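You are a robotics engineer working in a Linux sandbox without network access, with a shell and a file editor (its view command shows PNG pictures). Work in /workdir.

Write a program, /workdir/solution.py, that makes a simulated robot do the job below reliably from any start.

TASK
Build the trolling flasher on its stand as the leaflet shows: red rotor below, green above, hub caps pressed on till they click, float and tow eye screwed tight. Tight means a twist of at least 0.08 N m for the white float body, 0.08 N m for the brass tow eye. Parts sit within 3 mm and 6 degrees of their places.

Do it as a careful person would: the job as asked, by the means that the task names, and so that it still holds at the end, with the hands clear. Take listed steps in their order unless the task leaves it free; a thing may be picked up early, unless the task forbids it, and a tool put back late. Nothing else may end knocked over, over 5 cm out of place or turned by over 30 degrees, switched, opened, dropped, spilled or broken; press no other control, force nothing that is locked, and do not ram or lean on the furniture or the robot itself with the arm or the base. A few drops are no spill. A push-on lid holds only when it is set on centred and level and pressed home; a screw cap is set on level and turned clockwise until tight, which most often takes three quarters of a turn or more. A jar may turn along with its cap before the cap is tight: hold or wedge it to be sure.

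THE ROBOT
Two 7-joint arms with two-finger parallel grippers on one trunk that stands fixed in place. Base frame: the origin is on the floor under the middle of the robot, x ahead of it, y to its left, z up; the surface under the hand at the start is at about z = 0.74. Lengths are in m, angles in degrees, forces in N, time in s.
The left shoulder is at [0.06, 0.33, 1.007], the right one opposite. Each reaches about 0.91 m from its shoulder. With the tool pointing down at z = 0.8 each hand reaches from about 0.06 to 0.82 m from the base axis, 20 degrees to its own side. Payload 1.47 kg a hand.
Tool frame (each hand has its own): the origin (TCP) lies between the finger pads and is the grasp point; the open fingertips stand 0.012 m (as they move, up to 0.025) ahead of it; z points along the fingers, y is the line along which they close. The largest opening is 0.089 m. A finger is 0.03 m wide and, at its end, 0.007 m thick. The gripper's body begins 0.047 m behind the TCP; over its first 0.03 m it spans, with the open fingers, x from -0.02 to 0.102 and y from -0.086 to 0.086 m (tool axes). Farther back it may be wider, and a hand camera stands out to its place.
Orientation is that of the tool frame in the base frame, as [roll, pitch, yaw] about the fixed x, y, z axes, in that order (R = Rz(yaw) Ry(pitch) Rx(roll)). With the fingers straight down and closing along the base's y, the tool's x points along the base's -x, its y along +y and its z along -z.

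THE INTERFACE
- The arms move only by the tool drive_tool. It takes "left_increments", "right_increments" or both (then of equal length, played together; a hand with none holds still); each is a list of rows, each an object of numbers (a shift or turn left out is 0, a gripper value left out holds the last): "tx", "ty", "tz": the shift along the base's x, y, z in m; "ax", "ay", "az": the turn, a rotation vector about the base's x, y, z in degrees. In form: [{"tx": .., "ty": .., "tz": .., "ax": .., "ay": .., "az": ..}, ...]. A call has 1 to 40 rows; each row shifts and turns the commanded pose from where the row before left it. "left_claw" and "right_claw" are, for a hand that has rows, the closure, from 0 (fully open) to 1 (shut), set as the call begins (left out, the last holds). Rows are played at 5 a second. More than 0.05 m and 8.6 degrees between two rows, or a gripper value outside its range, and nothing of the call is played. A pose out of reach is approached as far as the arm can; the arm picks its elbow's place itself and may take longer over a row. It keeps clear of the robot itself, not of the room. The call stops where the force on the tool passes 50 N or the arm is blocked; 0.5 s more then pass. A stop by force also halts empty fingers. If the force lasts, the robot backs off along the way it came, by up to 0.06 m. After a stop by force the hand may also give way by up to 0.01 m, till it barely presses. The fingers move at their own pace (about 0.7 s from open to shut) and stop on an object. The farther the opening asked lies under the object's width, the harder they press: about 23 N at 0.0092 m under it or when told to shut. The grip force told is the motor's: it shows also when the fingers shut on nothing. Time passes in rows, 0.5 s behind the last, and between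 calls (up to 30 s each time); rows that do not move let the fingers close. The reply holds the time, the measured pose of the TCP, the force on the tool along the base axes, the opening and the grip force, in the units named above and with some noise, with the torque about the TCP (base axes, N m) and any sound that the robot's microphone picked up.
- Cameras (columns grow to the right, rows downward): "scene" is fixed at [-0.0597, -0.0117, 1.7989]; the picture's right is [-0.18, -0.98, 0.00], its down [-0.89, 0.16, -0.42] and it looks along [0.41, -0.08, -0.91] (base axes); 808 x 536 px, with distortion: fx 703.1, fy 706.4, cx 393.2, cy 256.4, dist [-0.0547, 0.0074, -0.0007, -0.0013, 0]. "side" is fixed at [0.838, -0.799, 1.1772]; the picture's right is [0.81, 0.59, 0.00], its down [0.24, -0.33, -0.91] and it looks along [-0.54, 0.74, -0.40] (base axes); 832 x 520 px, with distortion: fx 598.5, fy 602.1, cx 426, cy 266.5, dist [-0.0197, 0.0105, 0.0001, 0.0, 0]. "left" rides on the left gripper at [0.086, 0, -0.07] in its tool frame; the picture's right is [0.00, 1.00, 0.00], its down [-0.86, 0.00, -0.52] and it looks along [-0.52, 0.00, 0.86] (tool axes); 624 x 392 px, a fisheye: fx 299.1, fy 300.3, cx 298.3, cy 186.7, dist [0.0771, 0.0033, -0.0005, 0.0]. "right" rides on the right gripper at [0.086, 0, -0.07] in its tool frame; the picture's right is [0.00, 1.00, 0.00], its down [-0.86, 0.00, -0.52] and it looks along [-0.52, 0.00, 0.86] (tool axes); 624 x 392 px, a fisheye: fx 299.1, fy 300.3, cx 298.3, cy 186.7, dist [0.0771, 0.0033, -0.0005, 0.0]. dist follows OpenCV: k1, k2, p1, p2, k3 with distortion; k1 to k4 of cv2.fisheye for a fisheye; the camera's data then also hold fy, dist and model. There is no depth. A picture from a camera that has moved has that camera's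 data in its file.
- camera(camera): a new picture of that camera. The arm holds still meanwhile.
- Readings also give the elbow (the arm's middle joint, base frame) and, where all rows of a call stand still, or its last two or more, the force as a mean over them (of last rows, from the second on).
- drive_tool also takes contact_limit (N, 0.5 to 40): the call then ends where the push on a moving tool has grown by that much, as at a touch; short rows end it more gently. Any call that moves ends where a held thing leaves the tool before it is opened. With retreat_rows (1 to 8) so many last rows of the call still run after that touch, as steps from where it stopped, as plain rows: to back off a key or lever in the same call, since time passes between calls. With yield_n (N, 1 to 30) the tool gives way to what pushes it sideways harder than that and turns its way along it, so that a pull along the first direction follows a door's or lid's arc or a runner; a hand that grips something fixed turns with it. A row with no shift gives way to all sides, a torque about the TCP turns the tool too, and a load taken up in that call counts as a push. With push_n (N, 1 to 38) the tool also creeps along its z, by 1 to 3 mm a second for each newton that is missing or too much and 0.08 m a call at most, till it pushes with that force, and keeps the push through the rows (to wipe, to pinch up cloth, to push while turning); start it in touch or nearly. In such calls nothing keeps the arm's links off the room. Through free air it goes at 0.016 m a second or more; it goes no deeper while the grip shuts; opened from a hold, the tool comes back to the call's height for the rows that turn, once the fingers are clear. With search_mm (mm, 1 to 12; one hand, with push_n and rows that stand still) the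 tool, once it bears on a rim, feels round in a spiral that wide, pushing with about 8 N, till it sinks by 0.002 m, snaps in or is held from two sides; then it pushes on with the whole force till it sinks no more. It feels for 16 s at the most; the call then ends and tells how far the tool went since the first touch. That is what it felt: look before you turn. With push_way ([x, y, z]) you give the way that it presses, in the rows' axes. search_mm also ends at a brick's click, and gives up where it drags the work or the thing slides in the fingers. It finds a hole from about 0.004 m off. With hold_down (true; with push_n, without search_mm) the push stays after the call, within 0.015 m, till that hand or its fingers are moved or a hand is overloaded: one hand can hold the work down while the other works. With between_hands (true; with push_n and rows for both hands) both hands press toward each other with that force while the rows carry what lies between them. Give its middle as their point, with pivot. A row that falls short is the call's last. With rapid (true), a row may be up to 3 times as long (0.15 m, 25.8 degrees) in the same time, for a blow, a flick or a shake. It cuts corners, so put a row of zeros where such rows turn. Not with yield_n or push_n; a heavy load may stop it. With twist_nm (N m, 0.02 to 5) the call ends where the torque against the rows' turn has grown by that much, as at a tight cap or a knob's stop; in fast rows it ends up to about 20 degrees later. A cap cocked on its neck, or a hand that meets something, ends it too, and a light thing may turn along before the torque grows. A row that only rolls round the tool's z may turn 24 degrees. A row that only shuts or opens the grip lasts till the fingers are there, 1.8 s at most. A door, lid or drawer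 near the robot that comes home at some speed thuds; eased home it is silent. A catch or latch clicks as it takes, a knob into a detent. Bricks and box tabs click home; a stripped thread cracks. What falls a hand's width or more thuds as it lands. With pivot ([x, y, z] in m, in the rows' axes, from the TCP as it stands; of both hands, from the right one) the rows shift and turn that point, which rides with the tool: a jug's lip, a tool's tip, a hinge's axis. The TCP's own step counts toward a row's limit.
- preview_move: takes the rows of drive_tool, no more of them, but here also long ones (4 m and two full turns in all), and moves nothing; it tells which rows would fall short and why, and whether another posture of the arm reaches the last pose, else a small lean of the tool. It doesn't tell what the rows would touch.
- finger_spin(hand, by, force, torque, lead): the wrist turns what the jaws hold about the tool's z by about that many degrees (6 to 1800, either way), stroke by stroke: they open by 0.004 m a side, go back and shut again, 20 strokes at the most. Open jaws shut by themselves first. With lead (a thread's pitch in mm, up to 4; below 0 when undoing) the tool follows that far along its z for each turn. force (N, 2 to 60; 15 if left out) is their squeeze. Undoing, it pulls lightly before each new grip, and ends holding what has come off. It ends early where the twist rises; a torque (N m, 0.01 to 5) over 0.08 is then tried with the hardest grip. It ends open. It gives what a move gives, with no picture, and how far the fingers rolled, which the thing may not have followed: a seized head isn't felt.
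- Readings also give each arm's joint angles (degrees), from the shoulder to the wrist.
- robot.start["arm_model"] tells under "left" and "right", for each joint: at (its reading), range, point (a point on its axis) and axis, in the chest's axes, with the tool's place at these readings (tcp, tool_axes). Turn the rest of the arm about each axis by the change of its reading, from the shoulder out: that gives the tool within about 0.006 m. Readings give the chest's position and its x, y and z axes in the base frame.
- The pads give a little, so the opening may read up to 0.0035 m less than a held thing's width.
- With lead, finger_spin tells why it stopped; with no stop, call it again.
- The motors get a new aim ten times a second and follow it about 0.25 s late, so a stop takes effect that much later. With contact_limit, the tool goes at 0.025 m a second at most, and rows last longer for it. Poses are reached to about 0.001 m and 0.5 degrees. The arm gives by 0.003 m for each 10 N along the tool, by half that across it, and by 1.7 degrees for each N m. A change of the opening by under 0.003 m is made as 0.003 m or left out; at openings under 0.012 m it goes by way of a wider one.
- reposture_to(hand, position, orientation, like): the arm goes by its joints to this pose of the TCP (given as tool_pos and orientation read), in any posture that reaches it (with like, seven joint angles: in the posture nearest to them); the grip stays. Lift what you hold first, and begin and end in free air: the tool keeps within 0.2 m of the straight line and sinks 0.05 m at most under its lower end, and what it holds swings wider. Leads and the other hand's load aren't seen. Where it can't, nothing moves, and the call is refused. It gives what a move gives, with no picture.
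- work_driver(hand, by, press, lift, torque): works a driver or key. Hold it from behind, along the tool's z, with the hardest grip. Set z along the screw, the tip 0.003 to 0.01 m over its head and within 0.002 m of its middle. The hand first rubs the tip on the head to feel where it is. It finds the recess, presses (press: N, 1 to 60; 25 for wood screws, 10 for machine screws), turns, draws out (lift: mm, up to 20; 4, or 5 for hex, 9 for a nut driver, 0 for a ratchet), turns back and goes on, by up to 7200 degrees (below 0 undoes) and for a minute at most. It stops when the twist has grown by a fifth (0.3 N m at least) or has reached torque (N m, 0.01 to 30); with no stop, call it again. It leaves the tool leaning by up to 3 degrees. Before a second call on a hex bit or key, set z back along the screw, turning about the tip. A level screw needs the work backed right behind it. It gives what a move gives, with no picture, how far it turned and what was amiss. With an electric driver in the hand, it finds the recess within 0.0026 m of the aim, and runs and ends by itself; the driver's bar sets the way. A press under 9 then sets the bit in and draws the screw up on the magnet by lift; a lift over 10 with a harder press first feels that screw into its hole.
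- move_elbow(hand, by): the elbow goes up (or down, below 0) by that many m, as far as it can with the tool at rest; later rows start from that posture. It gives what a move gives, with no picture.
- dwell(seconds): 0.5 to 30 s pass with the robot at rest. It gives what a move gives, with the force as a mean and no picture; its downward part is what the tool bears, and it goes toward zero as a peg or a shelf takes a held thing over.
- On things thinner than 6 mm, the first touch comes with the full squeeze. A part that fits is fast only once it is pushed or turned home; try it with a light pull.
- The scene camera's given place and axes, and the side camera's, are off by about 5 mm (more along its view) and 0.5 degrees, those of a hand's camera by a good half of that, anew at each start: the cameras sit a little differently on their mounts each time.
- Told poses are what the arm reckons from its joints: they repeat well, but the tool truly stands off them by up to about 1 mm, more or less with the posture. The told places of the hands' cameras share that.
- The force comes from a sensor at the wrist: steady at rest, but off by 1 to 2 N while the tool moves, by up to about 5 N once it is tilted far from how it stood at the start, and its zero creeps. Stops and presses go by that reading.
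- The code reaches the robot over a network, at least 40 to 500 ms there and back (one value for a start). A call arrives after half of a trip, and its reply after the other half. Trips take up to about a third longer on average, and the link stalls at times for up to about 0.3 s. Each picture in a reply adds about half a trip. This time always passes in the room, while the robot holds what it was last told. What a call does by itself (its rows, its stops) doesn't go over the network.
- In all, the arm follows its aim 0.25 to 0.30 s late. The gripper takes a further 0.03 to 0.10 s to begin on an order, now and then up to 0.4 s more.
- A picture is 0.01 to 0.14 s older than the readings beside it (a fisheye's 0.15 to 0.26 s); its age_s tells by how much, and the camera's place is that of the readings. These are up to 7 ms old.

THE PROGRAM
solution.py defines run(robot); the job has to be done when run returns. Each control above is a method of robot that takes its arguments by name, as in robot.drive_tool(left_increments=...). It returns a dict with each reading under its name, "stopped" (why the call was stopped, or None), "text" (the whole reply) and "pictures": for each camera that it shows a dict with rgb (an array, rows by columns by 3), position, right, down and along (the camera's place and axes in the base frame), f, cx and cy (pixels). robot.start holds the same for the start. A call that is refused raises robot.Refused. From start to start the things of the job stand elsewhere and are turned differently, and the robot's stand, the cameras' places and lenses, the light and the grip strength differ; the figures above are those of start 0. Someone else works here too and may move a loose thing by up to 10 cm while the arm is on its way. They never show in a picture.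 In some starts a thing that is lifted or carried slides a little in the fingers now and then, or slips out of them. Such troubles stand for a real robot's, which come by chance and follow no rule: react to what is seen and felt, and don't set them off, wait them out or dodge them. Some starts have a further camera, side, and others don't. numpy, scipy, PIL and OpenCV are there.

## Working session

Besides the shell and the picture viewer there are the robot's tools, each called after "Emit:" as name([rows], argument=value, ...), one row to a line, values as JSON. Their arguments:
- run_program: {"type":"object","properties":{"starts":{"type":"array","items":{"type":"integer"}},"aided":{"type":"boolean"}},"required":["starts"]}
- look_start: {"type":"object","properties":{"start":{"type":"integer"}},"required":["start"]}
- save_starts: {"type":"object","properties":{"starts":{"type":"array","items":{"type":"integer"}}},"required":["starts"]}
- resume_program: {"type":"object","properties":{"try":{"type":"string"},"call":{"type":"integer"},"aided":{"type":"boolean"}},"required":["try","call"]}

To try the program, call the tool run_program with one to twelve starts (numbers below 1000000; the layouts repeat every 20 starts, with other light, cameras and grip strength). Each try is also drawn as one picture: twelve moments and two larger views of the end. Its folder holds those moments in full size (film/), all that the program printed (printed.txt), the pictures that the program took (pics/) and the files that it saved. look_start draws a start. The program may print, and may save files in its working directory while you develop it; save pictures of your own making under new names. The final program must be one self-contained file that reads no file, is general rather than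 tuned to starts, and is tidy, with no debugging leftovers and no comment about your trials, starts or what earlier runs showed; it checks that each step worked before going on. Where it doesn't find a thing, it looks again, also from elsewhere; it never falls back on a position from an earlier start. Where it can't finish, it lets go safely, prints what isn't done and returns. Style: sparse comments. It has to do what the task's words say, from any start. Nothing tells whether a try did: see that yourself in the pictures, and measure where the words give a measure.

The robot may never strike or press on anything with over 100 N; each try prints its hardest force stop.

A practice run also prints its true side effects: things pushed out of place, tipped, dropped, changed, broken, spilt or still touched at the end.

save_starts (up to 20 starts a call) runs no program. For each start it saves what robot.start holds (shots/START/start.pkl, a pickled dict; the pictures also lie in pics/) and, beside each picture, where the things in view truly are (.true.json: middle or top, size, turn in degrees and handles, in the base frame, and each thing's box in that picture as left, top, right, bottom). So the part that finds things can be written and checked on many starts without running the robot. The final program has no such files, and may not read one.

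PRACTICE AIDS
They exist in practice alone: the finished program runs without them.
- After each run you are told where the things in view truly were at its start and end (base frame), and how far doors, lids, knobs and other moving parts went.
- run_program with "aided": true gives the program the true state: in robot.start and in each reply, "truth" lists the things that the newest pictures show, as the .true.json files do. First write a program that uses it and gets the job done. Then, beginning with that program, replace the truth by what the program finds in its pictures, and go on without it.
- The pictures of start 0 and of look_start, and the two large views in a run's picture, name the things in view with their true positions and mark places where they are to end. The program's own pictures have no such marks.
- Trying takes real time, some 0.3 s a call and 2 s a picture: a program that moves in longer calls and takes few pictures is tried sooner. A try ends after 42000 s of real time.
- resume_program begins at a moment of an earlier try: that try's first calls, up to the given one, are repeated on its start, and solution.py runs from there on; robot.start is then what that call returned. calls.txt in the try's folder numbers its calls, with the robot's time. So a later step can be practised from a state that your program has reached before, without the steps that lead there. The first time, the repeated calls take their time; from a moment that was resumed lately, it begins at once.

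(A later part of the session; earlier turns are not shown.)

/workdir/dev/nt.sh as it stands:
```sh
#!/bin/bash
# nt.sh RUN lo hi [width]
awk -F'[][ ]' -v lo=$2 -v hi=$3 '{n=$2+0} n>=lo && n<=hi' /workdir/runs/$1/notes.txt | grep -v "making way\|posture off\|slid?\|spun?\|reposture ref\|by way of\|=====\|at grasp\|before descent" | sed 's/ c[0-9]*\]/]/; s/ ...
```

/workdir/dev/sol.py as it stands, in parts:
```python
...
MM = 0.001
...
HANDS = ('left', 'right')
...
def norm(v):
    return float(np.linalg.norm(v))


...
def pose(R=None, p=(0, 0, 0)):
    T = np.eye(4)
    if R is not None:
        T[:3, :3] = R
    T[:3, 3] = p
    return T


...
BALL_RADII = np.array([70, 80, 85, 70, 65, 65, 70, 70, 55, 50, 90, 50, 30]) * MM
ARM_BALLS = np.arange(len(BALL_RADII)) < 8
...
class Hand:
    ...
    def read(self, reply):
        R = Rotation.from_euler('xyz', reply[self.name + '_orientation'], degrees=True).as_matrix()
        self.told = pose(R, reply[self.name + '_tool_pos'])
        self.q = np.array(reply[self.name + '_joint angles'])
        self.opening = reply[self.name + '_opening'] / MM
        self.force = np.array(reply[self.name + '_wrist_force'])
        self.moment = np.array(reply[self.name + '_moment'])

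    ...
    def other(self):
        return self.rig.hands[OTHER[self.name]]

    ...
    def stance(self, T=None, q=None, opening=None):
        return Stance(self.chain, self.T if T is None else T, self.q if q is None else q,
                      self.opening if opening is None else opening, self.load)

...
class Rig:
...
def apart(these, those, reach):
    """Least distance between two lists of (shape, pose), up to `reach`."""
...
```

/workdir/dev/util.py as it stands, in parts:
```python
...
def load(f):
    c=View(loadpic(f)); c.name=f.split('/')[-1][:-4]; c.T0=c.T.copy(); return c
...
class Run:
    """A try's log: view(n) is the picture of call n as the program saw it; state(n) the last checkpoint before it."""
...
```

```bash
cd /workdir; awk -F'[][ ]' '{n=$2+0} n>=586 && n<=607' runs/017_start115/notes.txt | cut -c1-200; cat > tmp/q1.py <<'E'
import sys; sys.path[:0]=['/workdir/dev']
from util import *
R=Run(sys.argv[1]); h=sys.argv[2]; np.set_printoptions(precision=0,suppress=True)
for n in range(int(sys.argv[3]),int(sys.argv[4])+1):
    name,a,r,_=R.L[n]
    if a.get('hand')==h or h+'_increments' in a:
        print(n,name[:5],np.array(a['like']) if 'like' in a else '', r if isinstance(r,str) else (np.array(r[h+'_joint angles']),np.array(r[h+'_tool_pos'])*1000,np.array(r[h+'_elbow'])*1000))
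E
python tmp/q1.py 017_start115 left 590 640; grep -c "posture off" runs/01[4-7]*/notes.txt | tr '\n' ' ' | sed 's/runs.//g; s/.notes.txt//g'; echo; grep -c "reposture refused" runs/01[4-7]*/notes.txt | tr '\n' ' ' | sed 's/runs.//g; s/.notes.txt//g'
```

```text
[586 t903 c114] on tower bead [ 0.52 0.02 -0.15] [-1.62 -1.47 13.82] 0.98 0.7
[586 t903 c114] ======== step 17 eye []
[592 t913 c117] examined eye free 655.75 moved [ 0.39 -0.14 2.23] tilt 102.73 95.8 0.94 0.59
[592 t913 c118] plan 4.8 right width 14.0 q 2.26 lean 6.12 pass model
[594 t917 c118] last look [-0.38 -0.11 0.59] 0.53 0.94 0.64
[596 t921 c118] at grasp [-0.34 0.09 -0.18] [ 0. -0.3 -0.4] gape 4.5
[597 t922 c118] shut 13.2 of 14.0 [-0.5 -0.8 0.6] 21.6
[598 t922 c118] ======== step 17 eye ['right']
[598 t922 c118] hand over 0.4 width 4.0 q 0.4 at [ 0.32 -0.19 0.81]
[605 t933 c118] grip right [-0.85 -0.24 3.19] [-2.91 -1. 0.96] judge 0.9 0.66 opening 13.2
601 drive  (array([ 11., -30.,  -1., 119.,  40.,  73., 109.]), array([ 417.,  125., 1206.]), array([ -38.,  349., 1287.]))
602 repos [ 70.  -2.   1. 156.  21. -20.  77.] (array([ 66.,  -2.,   6., 156.,  26., -20.,  74.]), array([ 274., -104.,  906.]), array([  72.,  291., 1302.]))
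603 drive  (array([ 65.,   8.,   5., 151.,  18., -24.,  80.]), array([ 288., -128.,  877.]), array([  95.,  246., 1291.]))
606 drive  (array([ 60.,   8.,   6., 153.,   9., -27.,  83.]), array([ 288., -124.,  873.]), array([ 102.,  245., 1289.]))
607 drive  (array([ 60.,   8.,   6., 153.,   9., -27.,  83.]), array([ 288., -124.,  873.]), array([ 102.,  245., 1289.]))
608 drive  (array([ 60.,  20.,   6., 144.,   8., -31.,  82.]), array([ 306., -156.,  838.]), array([ 130.,  198., 1264.]))
609 drive  (array([ 60.,  20.,   6., 144.,   8., -30.,  82.]), array([ 306., -156.,  837.]), array([ 130.,  198., 1264.]))
612 drive  (array([ -1.,  22.,  84., 127.,  90., -30.,  -4.]), array([ 307., -157.,  957.]), array([ 173.,  280., 1278.]))
613 repos [ 36.  -3.  -0. 112.   0.  71.  40.] it found no way there; nothing moved
614 drive  (array([  0.,  34.,  81., 112., 100., -24., -37.]), array([ 340., -208.,  975.]), array([ 231.,  277., 1245.]))
615 repos [ 36.  -3.  -0. 112.   0.  71.  40.] it found no way there; nothing moved
616 drive  (array([  1.,  44.,  82., 106.,  99., -23., -53.]), array([ 362., -234.,  981.]), array([ 267.,  274., 1213.]))
620 repos [ 28. -10.  -0. 117.   0.  74.  32.] it found no way there; nothing moved
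621 drive  (array([  2.,  60.,  89.,  93., 102., -29., -84.]), array([ 398., -256.,  992.]), array([ 311.,  267., 1154.]))
622 repos [ 28. -10.  -0. 117.   0.  74.  32.] it found no way there; nothing moved
623 drive  (array([   9.,   72.,   96.,   78.,  104.,  -35., -118.]), array([ 418., -287., 1004.]), array([ 325.,  235., 1103.]))
624 repos [ 28. -10.  -0. 117.   0.  74.  32.] it found no way there; nothing moved
625 drive  (array([  25.,   76.,  107.,   48.,  109.,  -54., -157.]), array([ 417., -301., 1031.]), array([ 293.,  165., 1090.]))
626 repos [ 28. -10.  -0. 117.   0.  74.  32.] it found no way there; nothing moved
627 drive  (array([  24.,   61.,   90.,   65.,   87.,  -34., -119.]), array([ 426., -350., 1115.]), array([ 272.,  177., 1150.]))
631 drive  (array([ -14.,   54.,  111.,   99.,   92.,  -36., -112.]), array([ 419., -192., 1174.]), array([ 293.,  335., 1192.]))
632 repos [ 58.  24.   6.  79.  55.  11. -31.] (array([ 57.,  24.,   8.,  79.,  54.,  10., -30.]), array([ 426., -350., 1215.]), array([ 145.,  187., 1254.]))
633 drive  (array([ 53.,  25.,  15.,  81.,  61.,   7., -39.]), array([ 425., -350., 1185.]), array([ 152.,  187., 1251.]))
634 drive  (array([ 53.,  25.,  14.,  81.,  61.,   7., -39.]), array([ 425., -350., 1185.]), array([ 151.,  187., 1251.]))
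635 repos [ 46. -36.   2. 157. -13.  50.  55.] (array([ 45., -37.,   3., 157., -12.,  50.,  54.]), array([300., 116., 939.]), array([ -36.,  422., 1273.]))
637 repos [ 32. -16.   1. 136. -11.  49.  39.] (array([ 34., -16.,  -0., 136., -11.,  49.,  39.]), array([436., 116., 980.]), array([  34.,  348., 1303.]))
639 repos [ -2. -27.  -0. 152.   1.  40.  -3.] (array([ -2., -27.,  -0., 152.,   1.,  40.,  -2.]), array([436., 341., 940.]), array([ -27.,  328., 1292.]))
014_start101:2 014_start102:0 014_start108:2 015_start100:1 015_start104:1 015_start107:1 015_start113:3 015_start119:3 016_start103:2 016_start105:5 016_start106:2 016_start109:2 016_start110:3 016_start111:0 017_start112:6 017_start114:0 017_start115:2 017_start116:0 017_start117:2 017_start118:16 
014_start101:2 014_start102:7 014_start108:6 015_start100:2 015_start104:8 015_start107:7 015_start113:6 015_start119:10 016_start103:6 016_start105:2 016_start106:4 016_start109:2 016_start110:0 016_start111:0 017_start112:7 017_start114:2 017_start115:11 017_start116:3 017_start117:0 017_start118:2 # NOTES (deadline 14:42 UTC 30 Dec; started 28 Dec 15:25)
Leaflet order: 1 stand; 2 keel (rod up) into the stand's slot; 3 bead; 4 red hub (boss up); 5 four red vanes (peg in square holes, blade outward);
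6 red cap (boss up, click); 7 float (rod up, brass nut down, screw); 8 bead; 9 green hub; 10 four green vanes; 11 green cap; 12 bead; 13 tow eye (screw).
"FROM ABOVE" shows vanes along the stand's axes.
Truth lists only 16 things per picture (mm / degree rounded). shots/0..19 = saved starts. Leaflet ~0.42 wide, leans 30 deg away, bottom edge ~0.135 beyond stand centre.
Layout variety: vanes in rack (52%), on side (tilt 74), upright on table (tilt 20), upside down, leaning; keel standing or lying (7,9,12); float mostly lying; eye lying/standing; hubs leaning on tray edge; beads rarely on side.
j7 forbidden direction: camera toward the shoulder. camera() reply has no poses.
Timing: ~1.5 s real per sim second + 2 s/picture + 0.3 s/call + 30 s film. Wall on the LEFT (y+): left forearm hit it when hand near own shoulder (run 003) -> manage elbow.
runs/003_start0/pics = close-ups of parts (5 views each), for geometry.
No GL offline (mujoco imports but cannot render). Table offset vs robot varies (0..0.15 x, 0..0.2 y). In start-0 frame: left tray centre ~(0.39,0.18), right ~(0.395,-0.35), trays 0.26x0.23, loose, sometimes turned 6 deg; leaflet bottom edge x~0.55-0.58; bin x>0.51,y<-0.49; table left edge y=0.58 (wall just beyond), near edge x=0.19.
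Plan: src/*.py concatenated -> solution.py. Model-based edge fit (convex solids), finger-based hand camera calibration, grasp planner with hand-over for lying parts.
## Measured dims (mm)
vane (origin peg axis at block underside): block x -7.5..11,y+-6,z 0..11; peg +-4, 10 long, chamfer; blade centre z5.5, pitch red +30 / green -30 about x, tip 82, half width 15.3
hub r28 h11.5, boss r7.5 to 24, holes centre r17 half 4.1, bore r2.8; cap r23.5 h2, boss r8.7 to 10; bead r7.5 h12 (chamfers)
keel 36x12x32, rod r2.5 to 87; float nut r8 h7.4, r15 z15..35, band 21..29, r7 at 44, rod to 111; eye nut r7 h8, plate +-13 (~4 thick) to 30, hole r3.6 at 21.5
stand plate 120x120x14, block 56x30 to 33, slot 37x13; tray 235x265x12, rack x 18.5..43, y+-122.7, top 24 (tray frame); small pins on trays
dev/dims.py = dimension fitter; dev/util.py = crop/ortho/save helpers; dev/build.sh concatenates src -> dev/sol.py
```

```bash
cd /workdir; sed -n 1,311p src/j_plan.py
```

```text
# ------------------------------------------------------------------ grasps

# Room (mm a side) between pads and part before a grip, and on letting go.
GAPE, LEEWAY = 2.5, 2.5
STANDOFF, LIFT = 0.05, 0.022


def face(x=(0, 0), y=(0, 0), z=(0, 0)):
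    return box(*[np.linspace(a, b, int((b - a) / 1.2) + 1) for a, b in (x, y, z)])


def pinches(kind):
    """Ways to squeeze a part: closing direction, width, points between the pads, step between grasps, and a cost.

    The part can be set on from those that cost less than 0.5.
    """
    if kind.sort == 'keel':
        return [(Y, 12, face(x=(-18, 18), z=(0, 32)), 4, 0), (X, 36, face(y=(-6, 6), z=(0, 32)), 4, 0.3),
                (X, 5, face(z=(34, 86)), 5, 1), (Y, 5, face(z=(34, 86)), 5, 1)]
    if kind.sort == 'bead':
        return [(Y, 14.8, face(z=(1.5, 10.5)), 2, 0), (Z, 12, lathe((5, 6), sides=12), 3, 0.7)]
    if kind.sort == 'hub':
        return [(turn(Z * a) @ Y, *pinch) for a in range(0, 90, 15)
                for pinch in ((15, face(z=(11.5, 24)), 3, 0), (56, face(z=(0, 11.5)), 3, 0.3))]
    if kind.sort == 'cap':
        return [(Y, 17.4, face(z=(1.5, 10.3)), 1.5, 0), (Y, 47, face(z=(-2, 3.5)), 3, 1)]
    if kind.sort == 'float':
        return [(Y, 5, face(z=(46, 110)), 6, 0), (Y, 30, face(z=(15, 35)), 4, 0.5), (Y, 16, face(z=(0, 7.4)), 3, 0.7)]
    if kind.sort == 'eye':
        return [(Y, 4, face(x=(-10, 10), z=(13, 28)), 3, 0),
                (X, 26, face(y=(-2, 2), z=(13, 19)), 3, 1), (Z, 29.7, face(x=(-6, 6), y=(-2, 2), z=(14.85, 14.85)), 3, 1.2),
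                *[(turn(Z * a) @ X, 14, face(z=(0, 7.5)), 1.5, 0.5) for a in range(0, 180, 30)]]
    pitch = turn(X * (30 if kind.colour == RED else -30))
    return [(Y, 12, face(x=(-7.5, 11), z=(0, 11)), 2, 0),
            (pitch @ Z, 1, face(x=(22, 62), y=(-12, 12))[::3] @ pitch.T + [0, 0, 5.5], 6, 0.7),
            (Y, 8, face(x=(-4, 4), z=(-9, 0)), 3, 0.5), (X, 8, face(y=(-4, 4), z=(-9, 0)), 3, 0.5)]


def pad_places(faces, cloud, width, step):
    """Where the pads' ends may lie (x and z of the tool's axes, in which the points are given), with a cost for each."""
    reach = int((np.ptp(faces[:, 0]) / 2 + 13) / step)
    x = (faces[:, 0].min() + faces[:, 0].max()) / 2 + step * np.arange(-reach, reach + 1)
    z = np.arange(faces[:, 2].min() + 3.5, faces[:, 2].max() + 3.7 + step, min(step * 0.7, 4))
    grid = len(z), len(x)
    x, z = (a.reshape(-1, 1) for a in np.meshgrid(x, z))
    weight = np.clip(np.minimum(14.7 - np.abs(faces[:, 0] - x), 19.4 - np.abs(faces[:, 2] - z + 20.6)) / 2.5, 0, 1)
    share = weight / (weight.sum(1, keepdims=True) + 1e-9)
    middle = share @ faces
    spread = np.sqrt(np.maximum(share @ (faces ** 2).sum(1) - (middle ** 2).sum(1), 0)) * weight.max(1)
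    out, aside, ahead = np.abs(cloud[:, 1] - faces[0, 1]) - width / 2, np.abs(cloud[:, 0] - x), cloud[:, 2] - z
    finger = np.maximum(np.maximum(aside - 15, ahead), out - GAPE - np.where(ahead < -9, 14, 7.2))
    palm = np.maximum(aside - 32, ahead + finger_tip(width) + 47) - 3
    spare = np.minimum(np.where(out > 0.4, finger, 9), palm).min(1)
    cost = 2.5 / (spread + 0.01) + 0.015 * np.abs(middle[:, 0] - x[:, 0]) + 0.25 * np.maximum(0, 3 - spare)
    cost = np.where((spread > 1.3) & (spare > 1), cost, 99).reshape(grid)
    shallower = np.minimum.accumulate(np.vstack([np.full(grid[1], 99), cost[:-1]]))
    return np.c_[x, z, cost.ravel()][(cost < shallower - 0.02).ravel()]


class Grasps:
    """Poses of the tool in a part's frame. Those of one family differ only by a shift."""

    def __init__(self, rows):
        self.T, self.width, self.cost, self.sets, family = (np.array(column) for column in zip(*rows))
        _, self.first, self.family = np.unique(family, return_index=True, return_inverse=True)

    def fingers(self, gape):
        """Points on the fingers' ends, in the part's frame."""
        x, side, out, z = np.array([*itertools.product((-14, 0, 14), (-1, 1), (0, 7.2 + gape), (0,)),
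                                    *itertools.product((-15, 15), (-1, 1), (5,), (-9, -20))]).T
        tips = np.array([finger_tip(w) for w in self.width])[:, None]
        local = np.stack(np.broadcast_arrays(x, side * (self.width[:, None] / 2 + out), tips + z), -1) * MM
        return local @ self.T[:, :3, :3].transpose(0, 2, 1) + self.T[:, None, :3, 3]


@functools.cache
def grasps_of(kind):
    cloud = np.vstack([kind.shape.cloud, kind.shape.edge[kind.shape.sharp]]) / MM
    rows, families = [], itertools.count(0, 2)
    for closing, width, faces, step, extra in pinches(kind):
        for a in range(0, 360, 10 if kind.sort == 'vane' and not extra else 15):
            R = turn(closing * a) @ frame(closing, -Z if abs(closing[2]) < 0.8 else X)[:3, :3]
            family, y = next(families), faces[0] @ R[:, 1]
            for x, z, cost in pad_places(faces @ R, cloud @ R, width, step):
                T = pose(R, R @ [x, y, z - finger_tip(width)] * MM)
                straight = a == 0 and abs(x) < 0.1
                sets = extra < 0.5 and (straight or kind.sort not in ('cap', 'float', 'eye'))
                rows += [(T @ pose(turn(Z * 180 * k)), width, cost + extra, sets, family + k) for k in (0, 1)]
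    return Grasps(rows)


def rough_grasps(kind, T):
    """Grasps from above on whatever sticks out farthest. They only serve to move a part into the open."""
    rows = []
    for yaw in range(0, 360, 10):
        R = (inv(T) @ pointing_down(yaw, Z))[:3, :3]
        cloud, core = kind.shape.cloud @ R / MM, kind.core @ R / MM
        for x, tip in itertools.product(core[0] + np.arange(-16, 17, 4), cloud[:, 2].max() - np.array([1.2, 3, 6, 13.5])):
            inside = cloud[(np.abs(cloud[:, 0] - x) < 15) & (cloud[:, 2] < tip)]
            if len(inside) > 5 and cloud[:, 2].min() > tip - 60:
                low, high = inside[:, 1].min(), inside[:, 1].max()
                these, those = (inside[np.abs(inside[:, 1] - y) < 1][:, ::2] for y in (low, high))
                askew = np.linalg.norm(these[:, None] - those, axis=2).min() / (high - low + 1)
                if askew < 0.5 and high - low < 70:
                    G = pose(R, R @ [x, (low + high) / 2, tip - finger_tip(high - low)] * MM)
                    rim = min(min(tip - side[:, 1].min(), 15 - np.abs(side[:, 0] - x).min()) for side in (these, those))
                    lever = abs((these[:, 0].mean() + those[:, 0].mean()) / 2 - core[0])
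                    rows.append((G, high - low, 8 * askew + 5 / (rim + 0.5) + lever / 10, False, yaw))
    return Grasps(rows) if rows else grasps_of(kind)


def rests(kind, up, spots, drop, space):
    """Free poses of a part that hangs with `up` upward a little over the spots."""
    turns = [turn(Z * yaw) @ swing(up, Z) for yaw in range(0, 360, 30)]
    height = drop - ((kind.shape.vertices - kind.shape.middle) @ up).min()
    poses = [pose(R, spot + Z * height - R @ kind.shape.middle) for spot in spots for R in turns]
    return np.array([T for T in poses if space.of_bodies([(kind.shape, T)], 0.002) > 0.5 * MM])


def twins(kind, T):
    """The poses in which a part looks just as it does in this one."""
    poses = [T @ pose(turn(Z * a)) for a in range(0, 360, kind.spin or 15)]
    if kind.sort == 'bead':
        poses += [S @ pose(turn(X * 180), Z * 12 * MM) for S in poses]
    return np.array(poses)


def unspun(kind, T, before):
    """A round part's new pose, without the turn about its axis that no picture can show."""
    return T if kind.spin else pose(swing(before[:3, 2], T[:3, 2]) @ before[:3, :3], T[:3, 3])


def cheapest(bounds, exact, tries=400):
    """The best of exact(i), a tuple that begins with a cost no less than bounds[i], or None."""
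    best = None
    for i in np.argsort(bounds, kind='stable')[:tries]:
        if bounds[i] >= (best[0] - 0.15 if best else np.inf):
            break
        found = exact(i)
        if found and (not best or found[0] < best[0]):
            best = found
    return best


def crowding(clear):
    return np.where(clear > 0.7 * MM, 0.35 * np.maximum(0, 3.5 - clear / MM), np.inf)


class Holds:
    """How well a hand can take a part at one of some places, or set it on there, with each grasp."""

    def __init__(self, hand, grasps, places, space, setting):
        self.hand, self.grasps, self.places, self.space, self.setting = hand, grasps, places, space, setting
        self.gape = LEEWAY if setting else GAPE
        tools = places[:, None] @ grasps.T[grasps.first]
        lean = np.degrees(np.arccos(np.clip(-tools[..., 2, 2], -1, 1)))
        tried = (lean < 78) & (np.bincount(grasps.family, grasps.sets) >= setting)
        self.q, cost = np.zeros((*lean.shape, 7)), np.full(lean.shape, np.inf)
        if tried.any():
            self.q[tried], cost[tried] = hand.chain.solve(tools[tried])
        cost += 6 * np.maximum(0, (space.room.stand[1, 3] - tools[..., 1, 3] + 0.2 * tools[..., 1, 2]) * hand.side)
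        for T in () if setting else hand.tried:
            cost += 1.2 * ((tools[..., :3, :3] * T[:3, :3]).sum((2, 3)) > 2.85)
        self.loose = np.where(grasps.sets >= setting, (cost + (lean / 50) ** 2)[:, grasps.family], np.inf)
        self.bounds, self.fingers = self.loose.copy(), grasps.fingers(self.gape)
        for bounds, T in zip(self.bounds, places):
            ok = np.isfinite(bounds)
            if ok.any():
                bounds[ok] += crowding(space.of_points(apply(T, self.fingers[ok])).min(1))
        self.bound, self.known = self.bounds.min(0), {}

    def check(self, place, g):
        T, q = self.places[place] @ self.grasps.T[g], self.q[place, self.grasps.family[g]]
        opening = self.grasps.width[g] + 2 * self.gape
        near = self.space.of_bodies(gripper(T, self.grasps.width[g])[:1], 0.004)
        way = Z if self.setting else -T[:3, 2]
        for shift in (0 * Z, 0.012 * way, 0.028 * way, STANDOFF * way, LIFT * Z):
            if near > 0.7 * MM:
                stance = Stance(self.hand.chain, shifted(T, shift), q, opening)
                near = min(near, self.space.of_bodies(stance.bodies[1:], 0.008) - 0.003,
                           self.space.of_arms(stance, 0.004), self.space.of_bodies(stance.bodies[:1], 0.004))
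        if near > 0.7 * MM and self.hand.chain.goes_on(q, shifted(T, 1.1 * STANDOFF * way)):
            return max(self.bounds[place, g], self.loose[place, g] + crowding(near)), self.places[place]

    def exact(self, g):
        """Cost and place for one grasp, or None."""
        if g not in self.known:
            self.known[g] = cheapest(self.bounds[:, g], lambda place: self.check(place, g))
        return self.known[g]


def taking_over(G, width, ends, only=None):
    """Cost and grasp for a hand that takes a part over from the grasp G and then sets it on."""
    grasps, giver = ends.grasps, gripper(G, width + 2 * LEEWAY)
    spread = np.degrees(np.arccos(np.clip(grasps.T[:, :3, 2] @ G[:3, 2], -1, 1)))
    loose = np.where((spread > 55) & (spread < 145), grasps.cost + ((spread - 90) / 45) ** 2, np.inf)
    bounds = loose + ends.bound
    ok = np.flatnonzero(np.isfinite(bounds))
    if len(ok):
        points = apply(inv(G), ends.fingers[ok].reshape(-1, 3))
        bounds[ok] += crowding(giver[0][0].distance(points).reshape(len(ok), -1).min(1) - MM)

    def exact(g):
        near, opening = 0.005, grasps.width[g] + 2 * GAPE
        for a, b in ((0, 0), (0.012, 0), (0, 0.012), (0.03, 0), (0, 0.03)):
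            if near > 1.7 * MM:
                these, those = gripper(backed(G, a), width + 2 * LEEWAY), gripper(backed(grasps.T[g], b), opening)
                near = min(apart(these[:1], those[:1], near), apart(these[1:], those, 0.009) - 0.004,
                           apart(these[:1], those[1:], 0.009) - 0.004)
        end = near > 1.7 * MM and ends.exact(g)
        return end and (max(bounds[g], loose[g] + end[0] + crowding(near - MM)), g)

    return cheapest(bounds, exact, 25) if only is None else exact(only) or None


# Who takes a part with which grasp, the part's pose for that, and what for: to 'set' it on, 'pass' it on or 'move' it.
Pick = collections.namedtuple('Pick', 'cost hand grasps g place purpose')


def plan_pick(starts, purpose, bounds, onward, limit=np.inf):
    """The cheapest Pick, or None. onward(hand, g) costs what follows, at no less than bounds(hand)."""
    best = None
    for hand, start in starts.items():
        def exact(g):
            first = start.exact(g)
            last = first and onward(hand, g)
            return last and Pick(start.grasps.cost[g] + first[0] + last[0], hand, start.grasps, g, first[1], purpose)

        least = start.grasps.cost + start.bound + bounds(hand)
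        found = cheapest(np.where(least < limit, least, np.inf), exact, 4000 if purpose == 'move' else 400)
        if found and found.cost < limit:
            best, limit = found, found.cost
    return best


def plan_fetch(starts, ends):
    """How to pick a part up so that this hand, or after it the other, can set it on."""
    def passed(hand, g):
        found = taking_over(ends[hand].grasps.T[g], ends[hand].grasps.width[g], ends[hand.other])
        return found and (found[0] + 2,)

    direct = plan_pick(starts, 'set', lambda hand: ends[hand].bound, lambda hand, g: ends[hand].exact(g))
    return plan_pick(starts, 'pass', lambda hand: (ends[hand].grasps.cost + ends[hand.other].bound).min() + 2.6, passed,
                     direct.cost if direct else np.inf) or direct


# The grasp and the stroke (degrees) to turn a built part with. The float's rod has to pass the gripper's housing.
WRENCHES = {sort: (Grasps([(T, width, 0, False, 0)]), span) for sort, T, width, span in (
    ('float', pointing_down(0, Z * 0.025) @ pose(turn(Y * -30)) @ pose(None, [0.003, 0, -0.014]), 30, 60),
    ('eye', pointing_down(0, Z * (14 + finger_tip(4)) * MM), 4, 180))}


def plan_stroke(hand, part, space):
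    """The cost of the best stroke with which the hand can turn a built part, and its poses and postures."""
    grasp, span = WRENCHES[part.kind.sort]
    holds = Holds(hand, grasp, np.array([part.T @ pose(turn(Z * -a)) for a in range(0, 360, 15)]), space, False)
    costs = np.array([(np.isfinite(bound) and holds.check(k, 0) or [np.inf])[0] for k, (bound,) in enumerate(holds.bounds)])
    strokes = (np.arange(0, 360, part.kind.spin or 15)[:, None] + np.arange(0, span + 1, 15)) % 360 // 15
    q = holds.q[:, 0]
    costs = np.where(np.abs(np.diff(q[strokes], axis=1)).max((1, 2)) < 35, costs[strokes].max(1), np.inf)
    return costs.min(), [(holds.places[k] @ grasp.T[0], q[k]) for k in strokes[costs.argmin()]]


def plan_meeting(giver, G, width, space):
    """Where in the air the other hand can take the giver's part with the grasp G: the part's pose, or None."""
    taker, own = giver.other, inv(giver.grip)
    local = frame(own[:3, 2] - G[:3, 2], own[:3, 2] + G[:3, 2], (own[:3, 3] + G[:3, 3]) / 2)
    across, centre = -Y * giver.side, space.room.stand[:3, 3]
    places, bounds = [], []
    for x, y, z, yaw, pitch in itertools.product((-0.1, 0), (-0.24, -0.16, 0.16, 0.24), (0.09, 0.14, 0.2, 0.27),
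                                                 (-30, 0, 30), (-25, 0)):
        spot = np.array([np.mean([T[0, 3] for _, T in space.room.trays]) + 0.03 + x, centre[1] + y, TABLE + z])
        R = turn(Z * yaw) @ turn(Y * pitch)
        places.append(frame(R @ across, R @ -Z, spot) @ inv(local))
        bounds.append(5 * z + 2 * norm(spot - giver.T[:3, 3]))
    places = np.array(places)
    (qa, first), (qb, second) = giver.chain.solve(places @ own), taker.chain.solve(places @ G)

    def exact(i):
        held = giver.stance(places[i] @ own, qa[i])
        stances = [held, Stance(giver.chain, backed(places[i] @ own, STANDOFF), qa[i], giver.opening + 2 * LEEWAY),
                   Stance(taker.chain, places[i] @ G, qb[i], width + 2 * GAPE),
                   Stance(taker.chain, backed(places[i] @ G, STANDOFF), qb[i], OPEN)]
        if (all(space.clearance(stance, 0.02) > 0.018 for stance in stances)
                and Space(space.room, [], [held]).of_arms(stances[2], 0.01) > 0.005
                and giver.chain.goes_on(qa[i], backed(places[i] @ own, 1.2 * STANDOFF))
                and taker.chain.goes_on(qb[i], backed(places[i] @ G, 1.2 * STANDOFF))):
            return bounds[i], places[i]

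    bounds = bounds + first + second
    found = cheapest(bounds, exact)
    return found and found[1]


def outlooks():
    """Tool poses whose camera looks at the origin, each with the camera's direction from there and a cost."""
    rows = []
    for yaw, rise, far, roll, off in itertools.product(range(0, 360, 15), (12, 22, 35, 50, 65), (0.15, 0.18, 0.22, 0.28),
                                                       (-50, 0, 50), (-20, -5, 10)):
        R = turn(Z * yaw) @ turn(Y * rise)
        T = frame(R @ Z, R @ X, R @ X * -far) @ pose(turn(Z * roll) @ turn(X * off)) @ inv(MOUNT)
        rows.append((T, R @ -X, (far - 0.15) * 14 + (angle(T[:3, 2], -Z) / 75) ** 2))
    return [np.array(column) for column in zip(*rows)]


OUTLOOKS, OUTLOOK_SIDES, OUTLOOK_COSTS = outlooks()
OUTERMOST = np.vstack([box((-15, 15), (-50, 50), (12,)), box((0,), (-80, 80), (-45,)), box((-22, 32), (-53, 53), (-47, -110)),
                       box((-57, 104), (0,), (-85,))]) * MM
```

```bash
cd /workdir; cat > tmp/q2.py <<'E'
import sys; sys.path[:0]=['/workdir/dev']
from util import *
np.set_printoptions(precision=0,suppress=True)
for d in sorted(glob.glob('runs/01[4-7]_*')):
    L=[]
    with open(d+'/log.pkl','rb') as f:
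        while True:
            try: L.append(pickle.load(f))
            except EOFError: break
    q={h:np.array(L[0][2][h+'_joint angles']) for h in HANDS}; p={}; ref=None
    for n,(name,a,r,_) in enumerate(L):
        if isinstance(r,str) or 'left_tool_pos' not in r: continue
        for h in HANDS:
            new=np.array(r[h+'_joint angles']); P=np.array(r[h+'_tool_pos'])*1000
            if abs(new[2])>45>=abs(q[h][2]):
                back=next((k for k in range(n,len(L)) if isinstance(L[k][2],dict) and 'left_tool_pos' in L[k][2] and abs(L[k][2][h+'_joint angles'][2])<45),len(L)-1)
                print(d[5:8],d[14:],n,h[0],name[:5],'after refusal' if isinstance(L[n-1][2],str) else '',q[h],new,'moved',P-p[h],'until',back,'refusals',sum(isinstance(L[k][2],str) and L[k][1].get('hand')==h for k in range(n,back+1)))
            q[h]=new; p[h]=P
E
python tmp/q2.py
```

```text
016 103 618 l drive  [ 56. -10.   6. 144. -20.   2. -68.] [   3.    4.   52.  132. -105.   -2.    9.] moved [  1.   0. -70.] until 626 refusals 0
016 106 114 r drive  [  44.  -19.   16.  155.  -21.  -10. -105.] [  27.   25.   48.  143.   33.  -40. -163.] moved [  32.   56. -129.] until 118 refusals 0
016 109 476 l drive  [ 45.  13. -10. 104.   2.  63.  12.] [ 89.  24. -62. 104.  23.  65.  -2.] moved [ 1. -1. -2.] until 483 refusals 0
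017 114 616 r drive  [ 20.  36.  43. 129.  32. -28. -47.] [ 12.  26.  50. 138.  30. -26. -43.] moved [-17. -32.  35.] until 618 refusals 0
017 115 242 r drive  [  52.  -46.   -5.  168.   20.   12. -135.] [ 131.  -17.  -85.  166.    6.  -31. -130.] moved [  30.   50. -135.] until 265 refusals 0
017 115 612 l drive  [ 60.  20.   6. 144.   8. -31.  82.] [ -1.  22.  84. 127.  90. -30.  -4.] moved [  0.  -0. 120.] until 632 refusals 6
017 115 761 l drive  [ 59. -34.   5. 160.  -9.   2. -77.] [  22.    3.   47.  155.   17.  -31. -100.] moved [  32.  -55. -129.] until 765 refusals 0
017 115 769 l drive  [  31.   17.   42.  146.   27.  -36. -115.] [  24.    5.   46.  153.   21.  -31. -105.] moved [-15.  28.  25.] until 771 refusals 1
```

```bash
cd /workdir; cat > tmp/q3.py <<'E'
import sys; sys.path[:0]=['/workdir/dev']
from util import *
import collections
np.set_printoptions(precision=0,suppress=True); C=collections.Counter()
for d in sorted(glob.glob('runs/01[4-7]_*')):
    L=[]
    with open(d+'/log.pkl','rb') as f:
        while True:
            try: L.append(pickle.load(f))
            except EOFError: break
    rb=type('F',(),{})(); rb.start=L[0][2]; rig=Rig(rb); n=0; last=L[0][2]
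    while n<len(L):
        name,a,r,_=L[n]
        if isinstance(r,str):
            h=rig.hands[a['hand']]; k=0
            for x in rig.hands.values(): x.read(last)
            s0,s1=h.stance(),h.other.stance(); gaps=cdist(s0.balls,s1.balls)-BALL_RADII[:,None]-BALL_RADII
            near=apart(s0.bodies,s1.bodies,0.15); q0=h.q.copy(); F=0
            while n+2*k<len(L) and isinstance(L[n+2*k][2],str): F=max(F,norm(L[n+2*k+1][2][h.name+'_wrist_force'])); k+=1
            G=pose(Rotation.from_euler('xyz',a['orientation'],degrees=True).as_matrix(),a['position']); s2=h.stance(G,np.array(a['like']))
            print(d[14:],n,h.name[0],r[:14],k,'F %.0f'%F,'hands %.0f arms %.0f goal %.0f'%(near/MM,gaps[ARM_BALLS[:,None]|ARM_BALLS].min()/MM,apart(s2.bodies,s1.bodies,0.15)/MM),q0,np.array(a['like']))
            n+=2*k; last=L[n-1][2]
        else:
            if 'left_tool_pos' in r: last=r
            n+=1
E
python tmp/q3.py
```

```text
101 498 l it found no wa 2 F 3 hands 41 arms 184 goal 150 [  77.   17.   -4.  148.   37.  -44. -101.] [ 19. -19.  -2. 129.  32.  67.  88.]
102 153 l it found no wa 1 F 1 hands 150 arms 501 goal 150 [  5.  17.   1. 150.   9. -27.  -4.] [  10.   18.    2.   93.   41.   74. -104.]
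102 229 r it found no wa 1 F 1 hands 31 arms 88 goal 62 [ 24.  20.  -1. 118.  -6.  45.  49.] [   3.   19.    2.  113.   41.   75. -136.]
102 243 l it found no wa 1 F 1 hands 109 arms 201 goal 107 [ 23.   7.   4. 139. -76. -23.  50.] [30. 24. -0. 86. -0. 70. 44.]
102 429 l it found no wa 2 F 1 hands 96 arms 224 goal 150 [ 22.  14.  16. 134. -44. -22. 154.] [ 33.   3.  -0. 113.  -9.  45.  24.]
102 558 l it found no wa 2 F 1 hands 150 arms 275 goal 150 [ 25.  21.   9. 128. -59. -19. -56.] [ 37. -45.   1. 142. -26.  14. -30.]
108 147 l it found no wa 2 F 1 hands 150 arms 317 goal 150 [ 44.   7.  -3. 135.  86. -41.  72.] [ -13.   20.    1.  125.   35.   75. -104.]
108 405 l it found no wa 1 F 1 hands 72 arms 258 goal 150 [ 51.  23.   1. 148.  15. -42. -84.] [ 25.  26.   1.  77.  11. 105.  22.]
108 591 r it found no wa 2 F 1 hands 64 arms 90 goal 103 [ 27.   6.   4. 139.  12.  42. 129.] [  -6.   14.    1.  118.   45.   92. -142.]
108 604 l it found no wa 1 F 1 hands 40 arms 196 goal 150 [ 36.   9.  11. 141. -20. -26. -17.] [ 32.  -3.   0. 113.  -0.  71.  44.]
100 246 r it found no wa 2 F 1 hands 150 arms 470 goal 150 [ 15. -23.  -1. 137.   0.  74. -59.] [ 66.  22.  -0. 148.   6. -43.  -1.]
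104 175 r it found no wa 1 F 1 hands 87 arms 221 goal 150 [ 38.   5.   3. 145. -36. -26. -40.] [17. 24.  2. 97. 27. 75. 53.]
104 277 l it found no wa 2 F 2 hands 150 arms 323 goal 150 [  51.    3.    2.  145.   80.  -36. -127.] [-10.  20.   1. 123.  42.  84.  95.]
104 293 r it found no wa 2 F 1 hands 43 arms 217 goal 150 [ 42.  28.   4. 136. -17. -43.  82.] [ 34.  32.  -0.  61.  -4. 107. -11.]
104 350 r it found no wa 3 F 1 hands 150 arms 444 goal 150 [ 18. -20.   5. 155.  -4.  47.  26.] [ 63.  14.  -2. 146.  35. -32. -47.]
107 221 l it found no wa 2 F 1 hands 150 arms 566 goal 150 [ -43.   27.    5.  158.  -46.  -50. -104.] [ -9. -32.  -0. 150.   3.  47. -11.]
107 236 r it found no wa 3 F 1 hands 37 arms 202 goal 150 [ 66.  40.  -3. 122.  24. -41. -97.] [ 30.  -8.  -1. 142.  43.  38.  89.]
107 420 r it found no wa 1 F 2 hands 49 arms 224 goal 150 [  56.   29.   -2.  135.   -8.  -40. -127.] [ 29.  23.   1.  79.  18. 102.  37.]
107 637 l it found no wa 1 F 1 hands 70 arms 166 goal 132 [ 46.  -0.  25. 145.  29. -18.  70.] [ 44.   5.   0. 103.   0.  72.  37.]
113 239 l it found no wa 2 F 2 hands 150 arms 464 goal 150 [ 20.  -6.  -8. 139.  -1.  47. 103.] [-11.  24.  -0. 157.   9. -51.  17.]
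113 261 l it found no wa 1 F 2 hands 150 arms 452 goal 150 [  1. -10.  10. 153.  81. -19.  40.] [-16.  22.   1. 120.  37.  88. -86.]
113 275 r it found no wa 1 F 3 hands 36 arms 212 goal 150 [ 50.  33.   4. 127.  -7. -39.  79.] [ 48.  20.  -1.  80. -14.  94. -46.]
113 435 r it found no wa 1 F 2 hands 150 arms 445 goal 150 [-26. -16.   1. 166. -10.  45. -31.] [27. 19.  1. 85. 25. 93. 55.]
113 559 l it found no wa 1 F 3 hands 63 arms 170 goal 150 [ 70.  26.   7. 122.  73. -32.  64.] [ 28.  -7.  -1. 119.  32.  57. -77.]
119 369 l it found no wa 3 F 1 hands 62 arms 242 goal 150 [  64.   23.   -2.  153.    2.  -55. -100.] [ 37. -16.  -0. 134.   4.  42. -11.]
119 418 l it found no wa 1 F 0 hands 53 arms 150 goal 150 [ 52. -14.  -5. 156. -29. -19. -41.] [ 20.   3.   0. 104.  27.  87.  60.]
119 517 l it found no wa 1 F 1 hands 63 arms 199 goal 150 [ 32.  14.  16. 139. -16. -42. -19.] [ 19.   3.   0.  89.  36. 104.  67.]
119 565 r it found no wa 2 F 1 hands 150 arms 567 goal 150 [-53.  25.   3. 159. -76. -47.  90.] [ -9. -32.  -0. 150.   3.  47. -11.]
119 657 r it found no wa 3 F 1 hands 150 arms 277 goal 80 [ 32. -23.   2. 136. -10.  75. -51.] [ 83.  26.   2. 120.  82. -36. -79.]
103 417 r it found no wa 3 F 1 hands 150 arms 245 goal 150 [ 22. -22.   2. 156.  20.  71.  28.] [ -2.   9.   0. 159. -74. -40.  37.]
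103 507 r it found no wa 2 F 1 hands 150 arms 437 goal 150 [ 31.   6. -10. 157.  20. -18. -57.] [ -9. -16.  -1. 139.  37.  95.  97.]
103 523 l it found no wa 1 F 1 hands 42 arms 155 goal 150 [ 63.   4.   7. 140.  28. -17.  28.] [ 49.  -2.   0. 106.  -6.  96. -16.]
105 470 l it found no wa 2 F 2 hands 105 arms 173 goal 150 [ 20.   4.  19. 132. -60. -20. 119.] [ -9. -32.  -0. 150.   3.  47. -11.]
106 194 r it found no wa 1 F 1 hands 53 arms 224 goal 150 [ 70.  38.  -1. 136.   9. -53.  -0.] [ 17. -14.  -1. 132.  59.  82.  61.]
106 550 l it found no wa 2 F 1 hands 72 arms 181 goal 150 [  89.   25.    1.  131.   68.  -42. -109.] [ 33.   9.   0. 101.  24.  88.  50.]
106 581 r it found no wa 1 F 1 hands 150 arms 454 goal 97 [ -9. -32.  -0. 150.   3.  47. -10.] [ 75.  18.  -1. 138.  21. -33. 109.]
109 561 l it found no wa 2 F 1 hands 90 arms 146 goal 124 [ 60.  33.  -3. 105. -13.  31. -90.] [37. 49.  7. 79. 43. 35. 97.]
112 199 r it found no wa 1 F 2 hands 38 arms 199 goal 150 [ 53.  46.   2. 106. -26. -29. -68.] [ 32.  -4.  -0. 118.  33.  59.  96.]
112 263 l it found no wa 2 F 1 hands 55 arms 208 goal 150 [ 74.  18.  -1. 143.  39. -40. 136.] [ 20. -19.   0. 123.  -0.  76. -51.]
112 460 l it found no wa 1 F 2 hands 59 arms 95 goal 150 [ 67.  45.  -7.  90. -73.  42.  -8.] [ 16.  33.   1.  63.  23. 117.  39.]
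112 524 l it found no wa 3 F 1 hands 42 arms 183 goal 150 [  72.   20.   -5.  140.   32.  -38. -103.] [ 27. -25.  -2. 138.  27.  50. 118.]
114 216 r it found no wa 2 F 1 hands 103 arms 202 goal 150 [ 47.  13.   6. 138. -13. -31.  84.] [ 40.  45.  -1.  46. -10. 106. -34.]
115 448 r it found no wa 2 F 1 hands 150 arms 303 goal 150 [ 68.   9.   4. 154.  84. -42.  72.] [-12. -13.  -1. 136.  40. 101. -74.]
115 465 l it found no wa 1 F 2 hands 110 arms 224 goal 150 [ 60.  -5.   1. 164.   1. -39.  78.] [ 25.   7.   0.  83.  17. 100.  62.]
115 613 l it found no wa 2 F 13 hands 29 arms 125 goal 150 [ -1.  22.  84. 127.  90. -30.  -4.] [ 36.  -3.  -0. 112.   0.  71.  40.]
115 620 l it found no wa 4 F 27 hands 55 arms 105 goal 150 [  1.  44.  82. 106.  99. -23. -53.] [ 28. -10.  -0. 117.   0.  74.  32.]
115 770 l it found no wa 2 F 1 hands 65 arms 209 goal 150 [  24.    5.   46.  153.   21.  -31. -105.] [ 36.  -3.  -0. 112.   0.  71.  40.]
116 275 r it found no wa 1 F 0 hands 105 arms 246 goal 117 [ 35.   1.   1. 155. -35. -38. -87.] [  26.   23.    1.   91.   21.   69. -104.]
116 575 r it found no wa 2 F 1 hands 150 arms 536 goal 150 [-24.  17.   2. 158. -63. -47. -66.] [ -9. -32.  -0. 150.   3.  47. -11.]
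118 254 r it found no wa 2 F 1 hands 150 arms 366 goal 150 [ 29.   6.  -0. 124.   1.  61. 126.] [   3.   24.    2.  111.   46.   79. -139.]
```

```bash
cd /workdir; for s in 112 116; do grep -E "stroke|wrench" runs/017_start$s/notes.txt | awk '/wrench/{f=1} f' | cut -c1-110 | head -9; done; grep -E "stroke|stopped" runs/017_start116/notes.txt | awk -F'[][ ]' '{n=$2+0} n>=405 && n<=440' | cut -c1-130; dev/nt.sh 017_start116 278 300 200;  dev/nt.sh 017_start115 58 66 200; dev/nt.sh 017_start117 52 60 200
```

```text
[319 t523 c56] wrench right 0.48 [38.78 40.35 1.34 75.22 16.16 89.47 32.12] [ 34.9 18.75 1.93 112.49 37.39 53.
[328 t539 c56] stroke 5 -23.05 -0.02 [0.7 0.7 0.6] 29.7 [431.42 68.5 873.62]
[329 t540 c56] stroke 5 -20.05 0.04 [-0.1 -0.4 4.9] 29.7 [431.42 68.6 873.62]
[330 t542 c56] stroke 5 -12.25 -0.04 [0.8 0.5 0.8] 29.7 [431.22 66.7 873.42]
[331 t544 c56] stroke 5 -9.25 0.1 [-0.2 -1.3 4.8] 29.7 [431.12 66.8 873.42]
[332 t545 c56] stroke 5 -6.25 0.09 [ 0.5 -1.3 4.5] 29.7 [430.72 66.2 873.42]
[333 t547 c56] stroke 5 -3.25 0.35 [ 0.6 -1.4 4.9] 29.7 [430.92 65.7 873.32]
[410 t666 c95] wrench right 0.47 [23.74 49.94 1.72 59.26 17.25 94.54 37.2 ] [ 20.67 24.38 2.51 104.74 36.88 53
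[420 t682 c96] stroke 5 -26.3 -0.04 [-0.3 0.2 0.2] 29.6 [554.72 -17.24 873.48]
[421 t684 c96] stroke 5 -23.3 0.04 [-1.1 -1. 4.8] 29.6 [554.82 -17.14 873.38]
[422 t685 c96] stroke 5 -17.25 -0.03 [ 0.1 -0.2 -0.2] 29.6 [554.42 -18.14 873.78]
[423 t686 c96] stroke 5 -14.25 0.02 [-0.8 -1. 4.2] 29.6 [554.02 -18.64 873.68]
[424 t688 c96] stroke 5 -9.25 -0.02 [0.3 0.6 0.1] 29.6 [553.32 -19.24 873.38]
[425 t689 c96] stroke 5 -6.25 0.49 [0.5 1.3 3.4] 29.6 [553.22 -19.84 873.28]
[684 t1093 c154] stroke 5.5 90.0 0.02 [-0.9 0.7 1.8] 4.0 [545. -12.94 986.26]
[688 t1104 c155] stroke 5.0 90.0 0.0 [-0.2 -0.1 2.1] 4.0 [544.6 -12.44 985.86]
[405 t659 c95] stroke 0.2 23.8 0.01 [-0.7 -0.2 4. ] 4.8 [545.85 -12.06 940.45]
[406 t664 c95] stroke 0.2 90.0 0.04 [-0.4 0. 2.8] 4.8 [544.55 -13.16 939.95]
[420 t682 c96] stopped right stopped in row 3 (right hand): the torque grew by the amount asked; the commanded pose is now the mea
[420 t682 c96] stroke 5 -26.3 -0.04 [-0.3 0.2 0.2] 29.6 [554.72 -17.24 873.48]
[421 t684 c96] stroke 5 -23.3 0.04 [-1.1 -1. 4.8] 29.6 [554.82 -17.14 873.38]
[422 t685 c96] stopped right stopped in row 3 (right hand): the torque grew by the amount asked; the commanded pose is now the mea
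[422 t685 c96] stroke 5 -17.25 -0.03 [ 0.1 -0.2 -0.2] 29.6 [554.42 -18.14 873.78]
[423 t686 c96] stroke 5 -14.25 0.02 [-0.8 -1. 4.2] 29.6 [554.02 -18.64 873.68]
[424 t688 c96] stopped right stopped in row 3 (right hand): the torque grew by the amount asked; the commanded pose is now the mea
[424 t688 c96] stroke 5 -9.25 -0.02 [0.3 0.6 0.1] 29.6 [553.32 -19.24 873.38]
[425 t689 c96] stroke 5 -6.25 0.49 [0.5 1.3 3.4] 29.6 [553.22 -19.84 873.28]
[282 t416] sight [ 0.03 -0.07 1.11] [ 0.11 -0.66 1.26] apart [ 0.79 1.09 -0.5 ] 0.91 0.58
[282 t416] grip right [ 1.4 -0.35 0.02] [-0.3 0.54 0.08] judge 0.94 0.64 opening 12.0
[284 t423] down [ 0.86 -0.54 0.19] [-0.9 -0.5 3.2]
[288 t425] on tower red vane [ 0.09 -1.17 1.15] [-0.26 0.02 0.08] 0.98 0.72
[293 t431] flip 56.86
[293 t431] examined red cap free 0 moved [-1.31 0.49 -3.08] tilt 0.19 177.7 0.0 0.01
[293 t431] SETBACK Lost the red cap is not where it was
[59 t95] examined bead flat 241.76 moved [ 0.53 -0.84 0.11] tilt 0.02 0.02 0.9 0.4
[59 t95] plan 1.82 right width 14.8 q 1.44 lean 0.02 set model
[61 t99] last look [ 0.39 -1.26 0.81] 0.01 0.93 0.7
[64 t105] shut 0.0 of 14.8 [-0.2 -0.1 -0.2] 17.8
[66 t108] SETBACK Lost the fingers missed the bead
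[53 t103] on tower keel [-0.25 0.17 -1.03] [-0.1 0.37 -0.05] 0.9 0.78
[60 t115] examined bead flat 0 moved [-0.11 -0.45 0. ] tilt 0.01 0.01 0.0 0.02
[60 t115] SETBACK Lost the bead is not where it was
```

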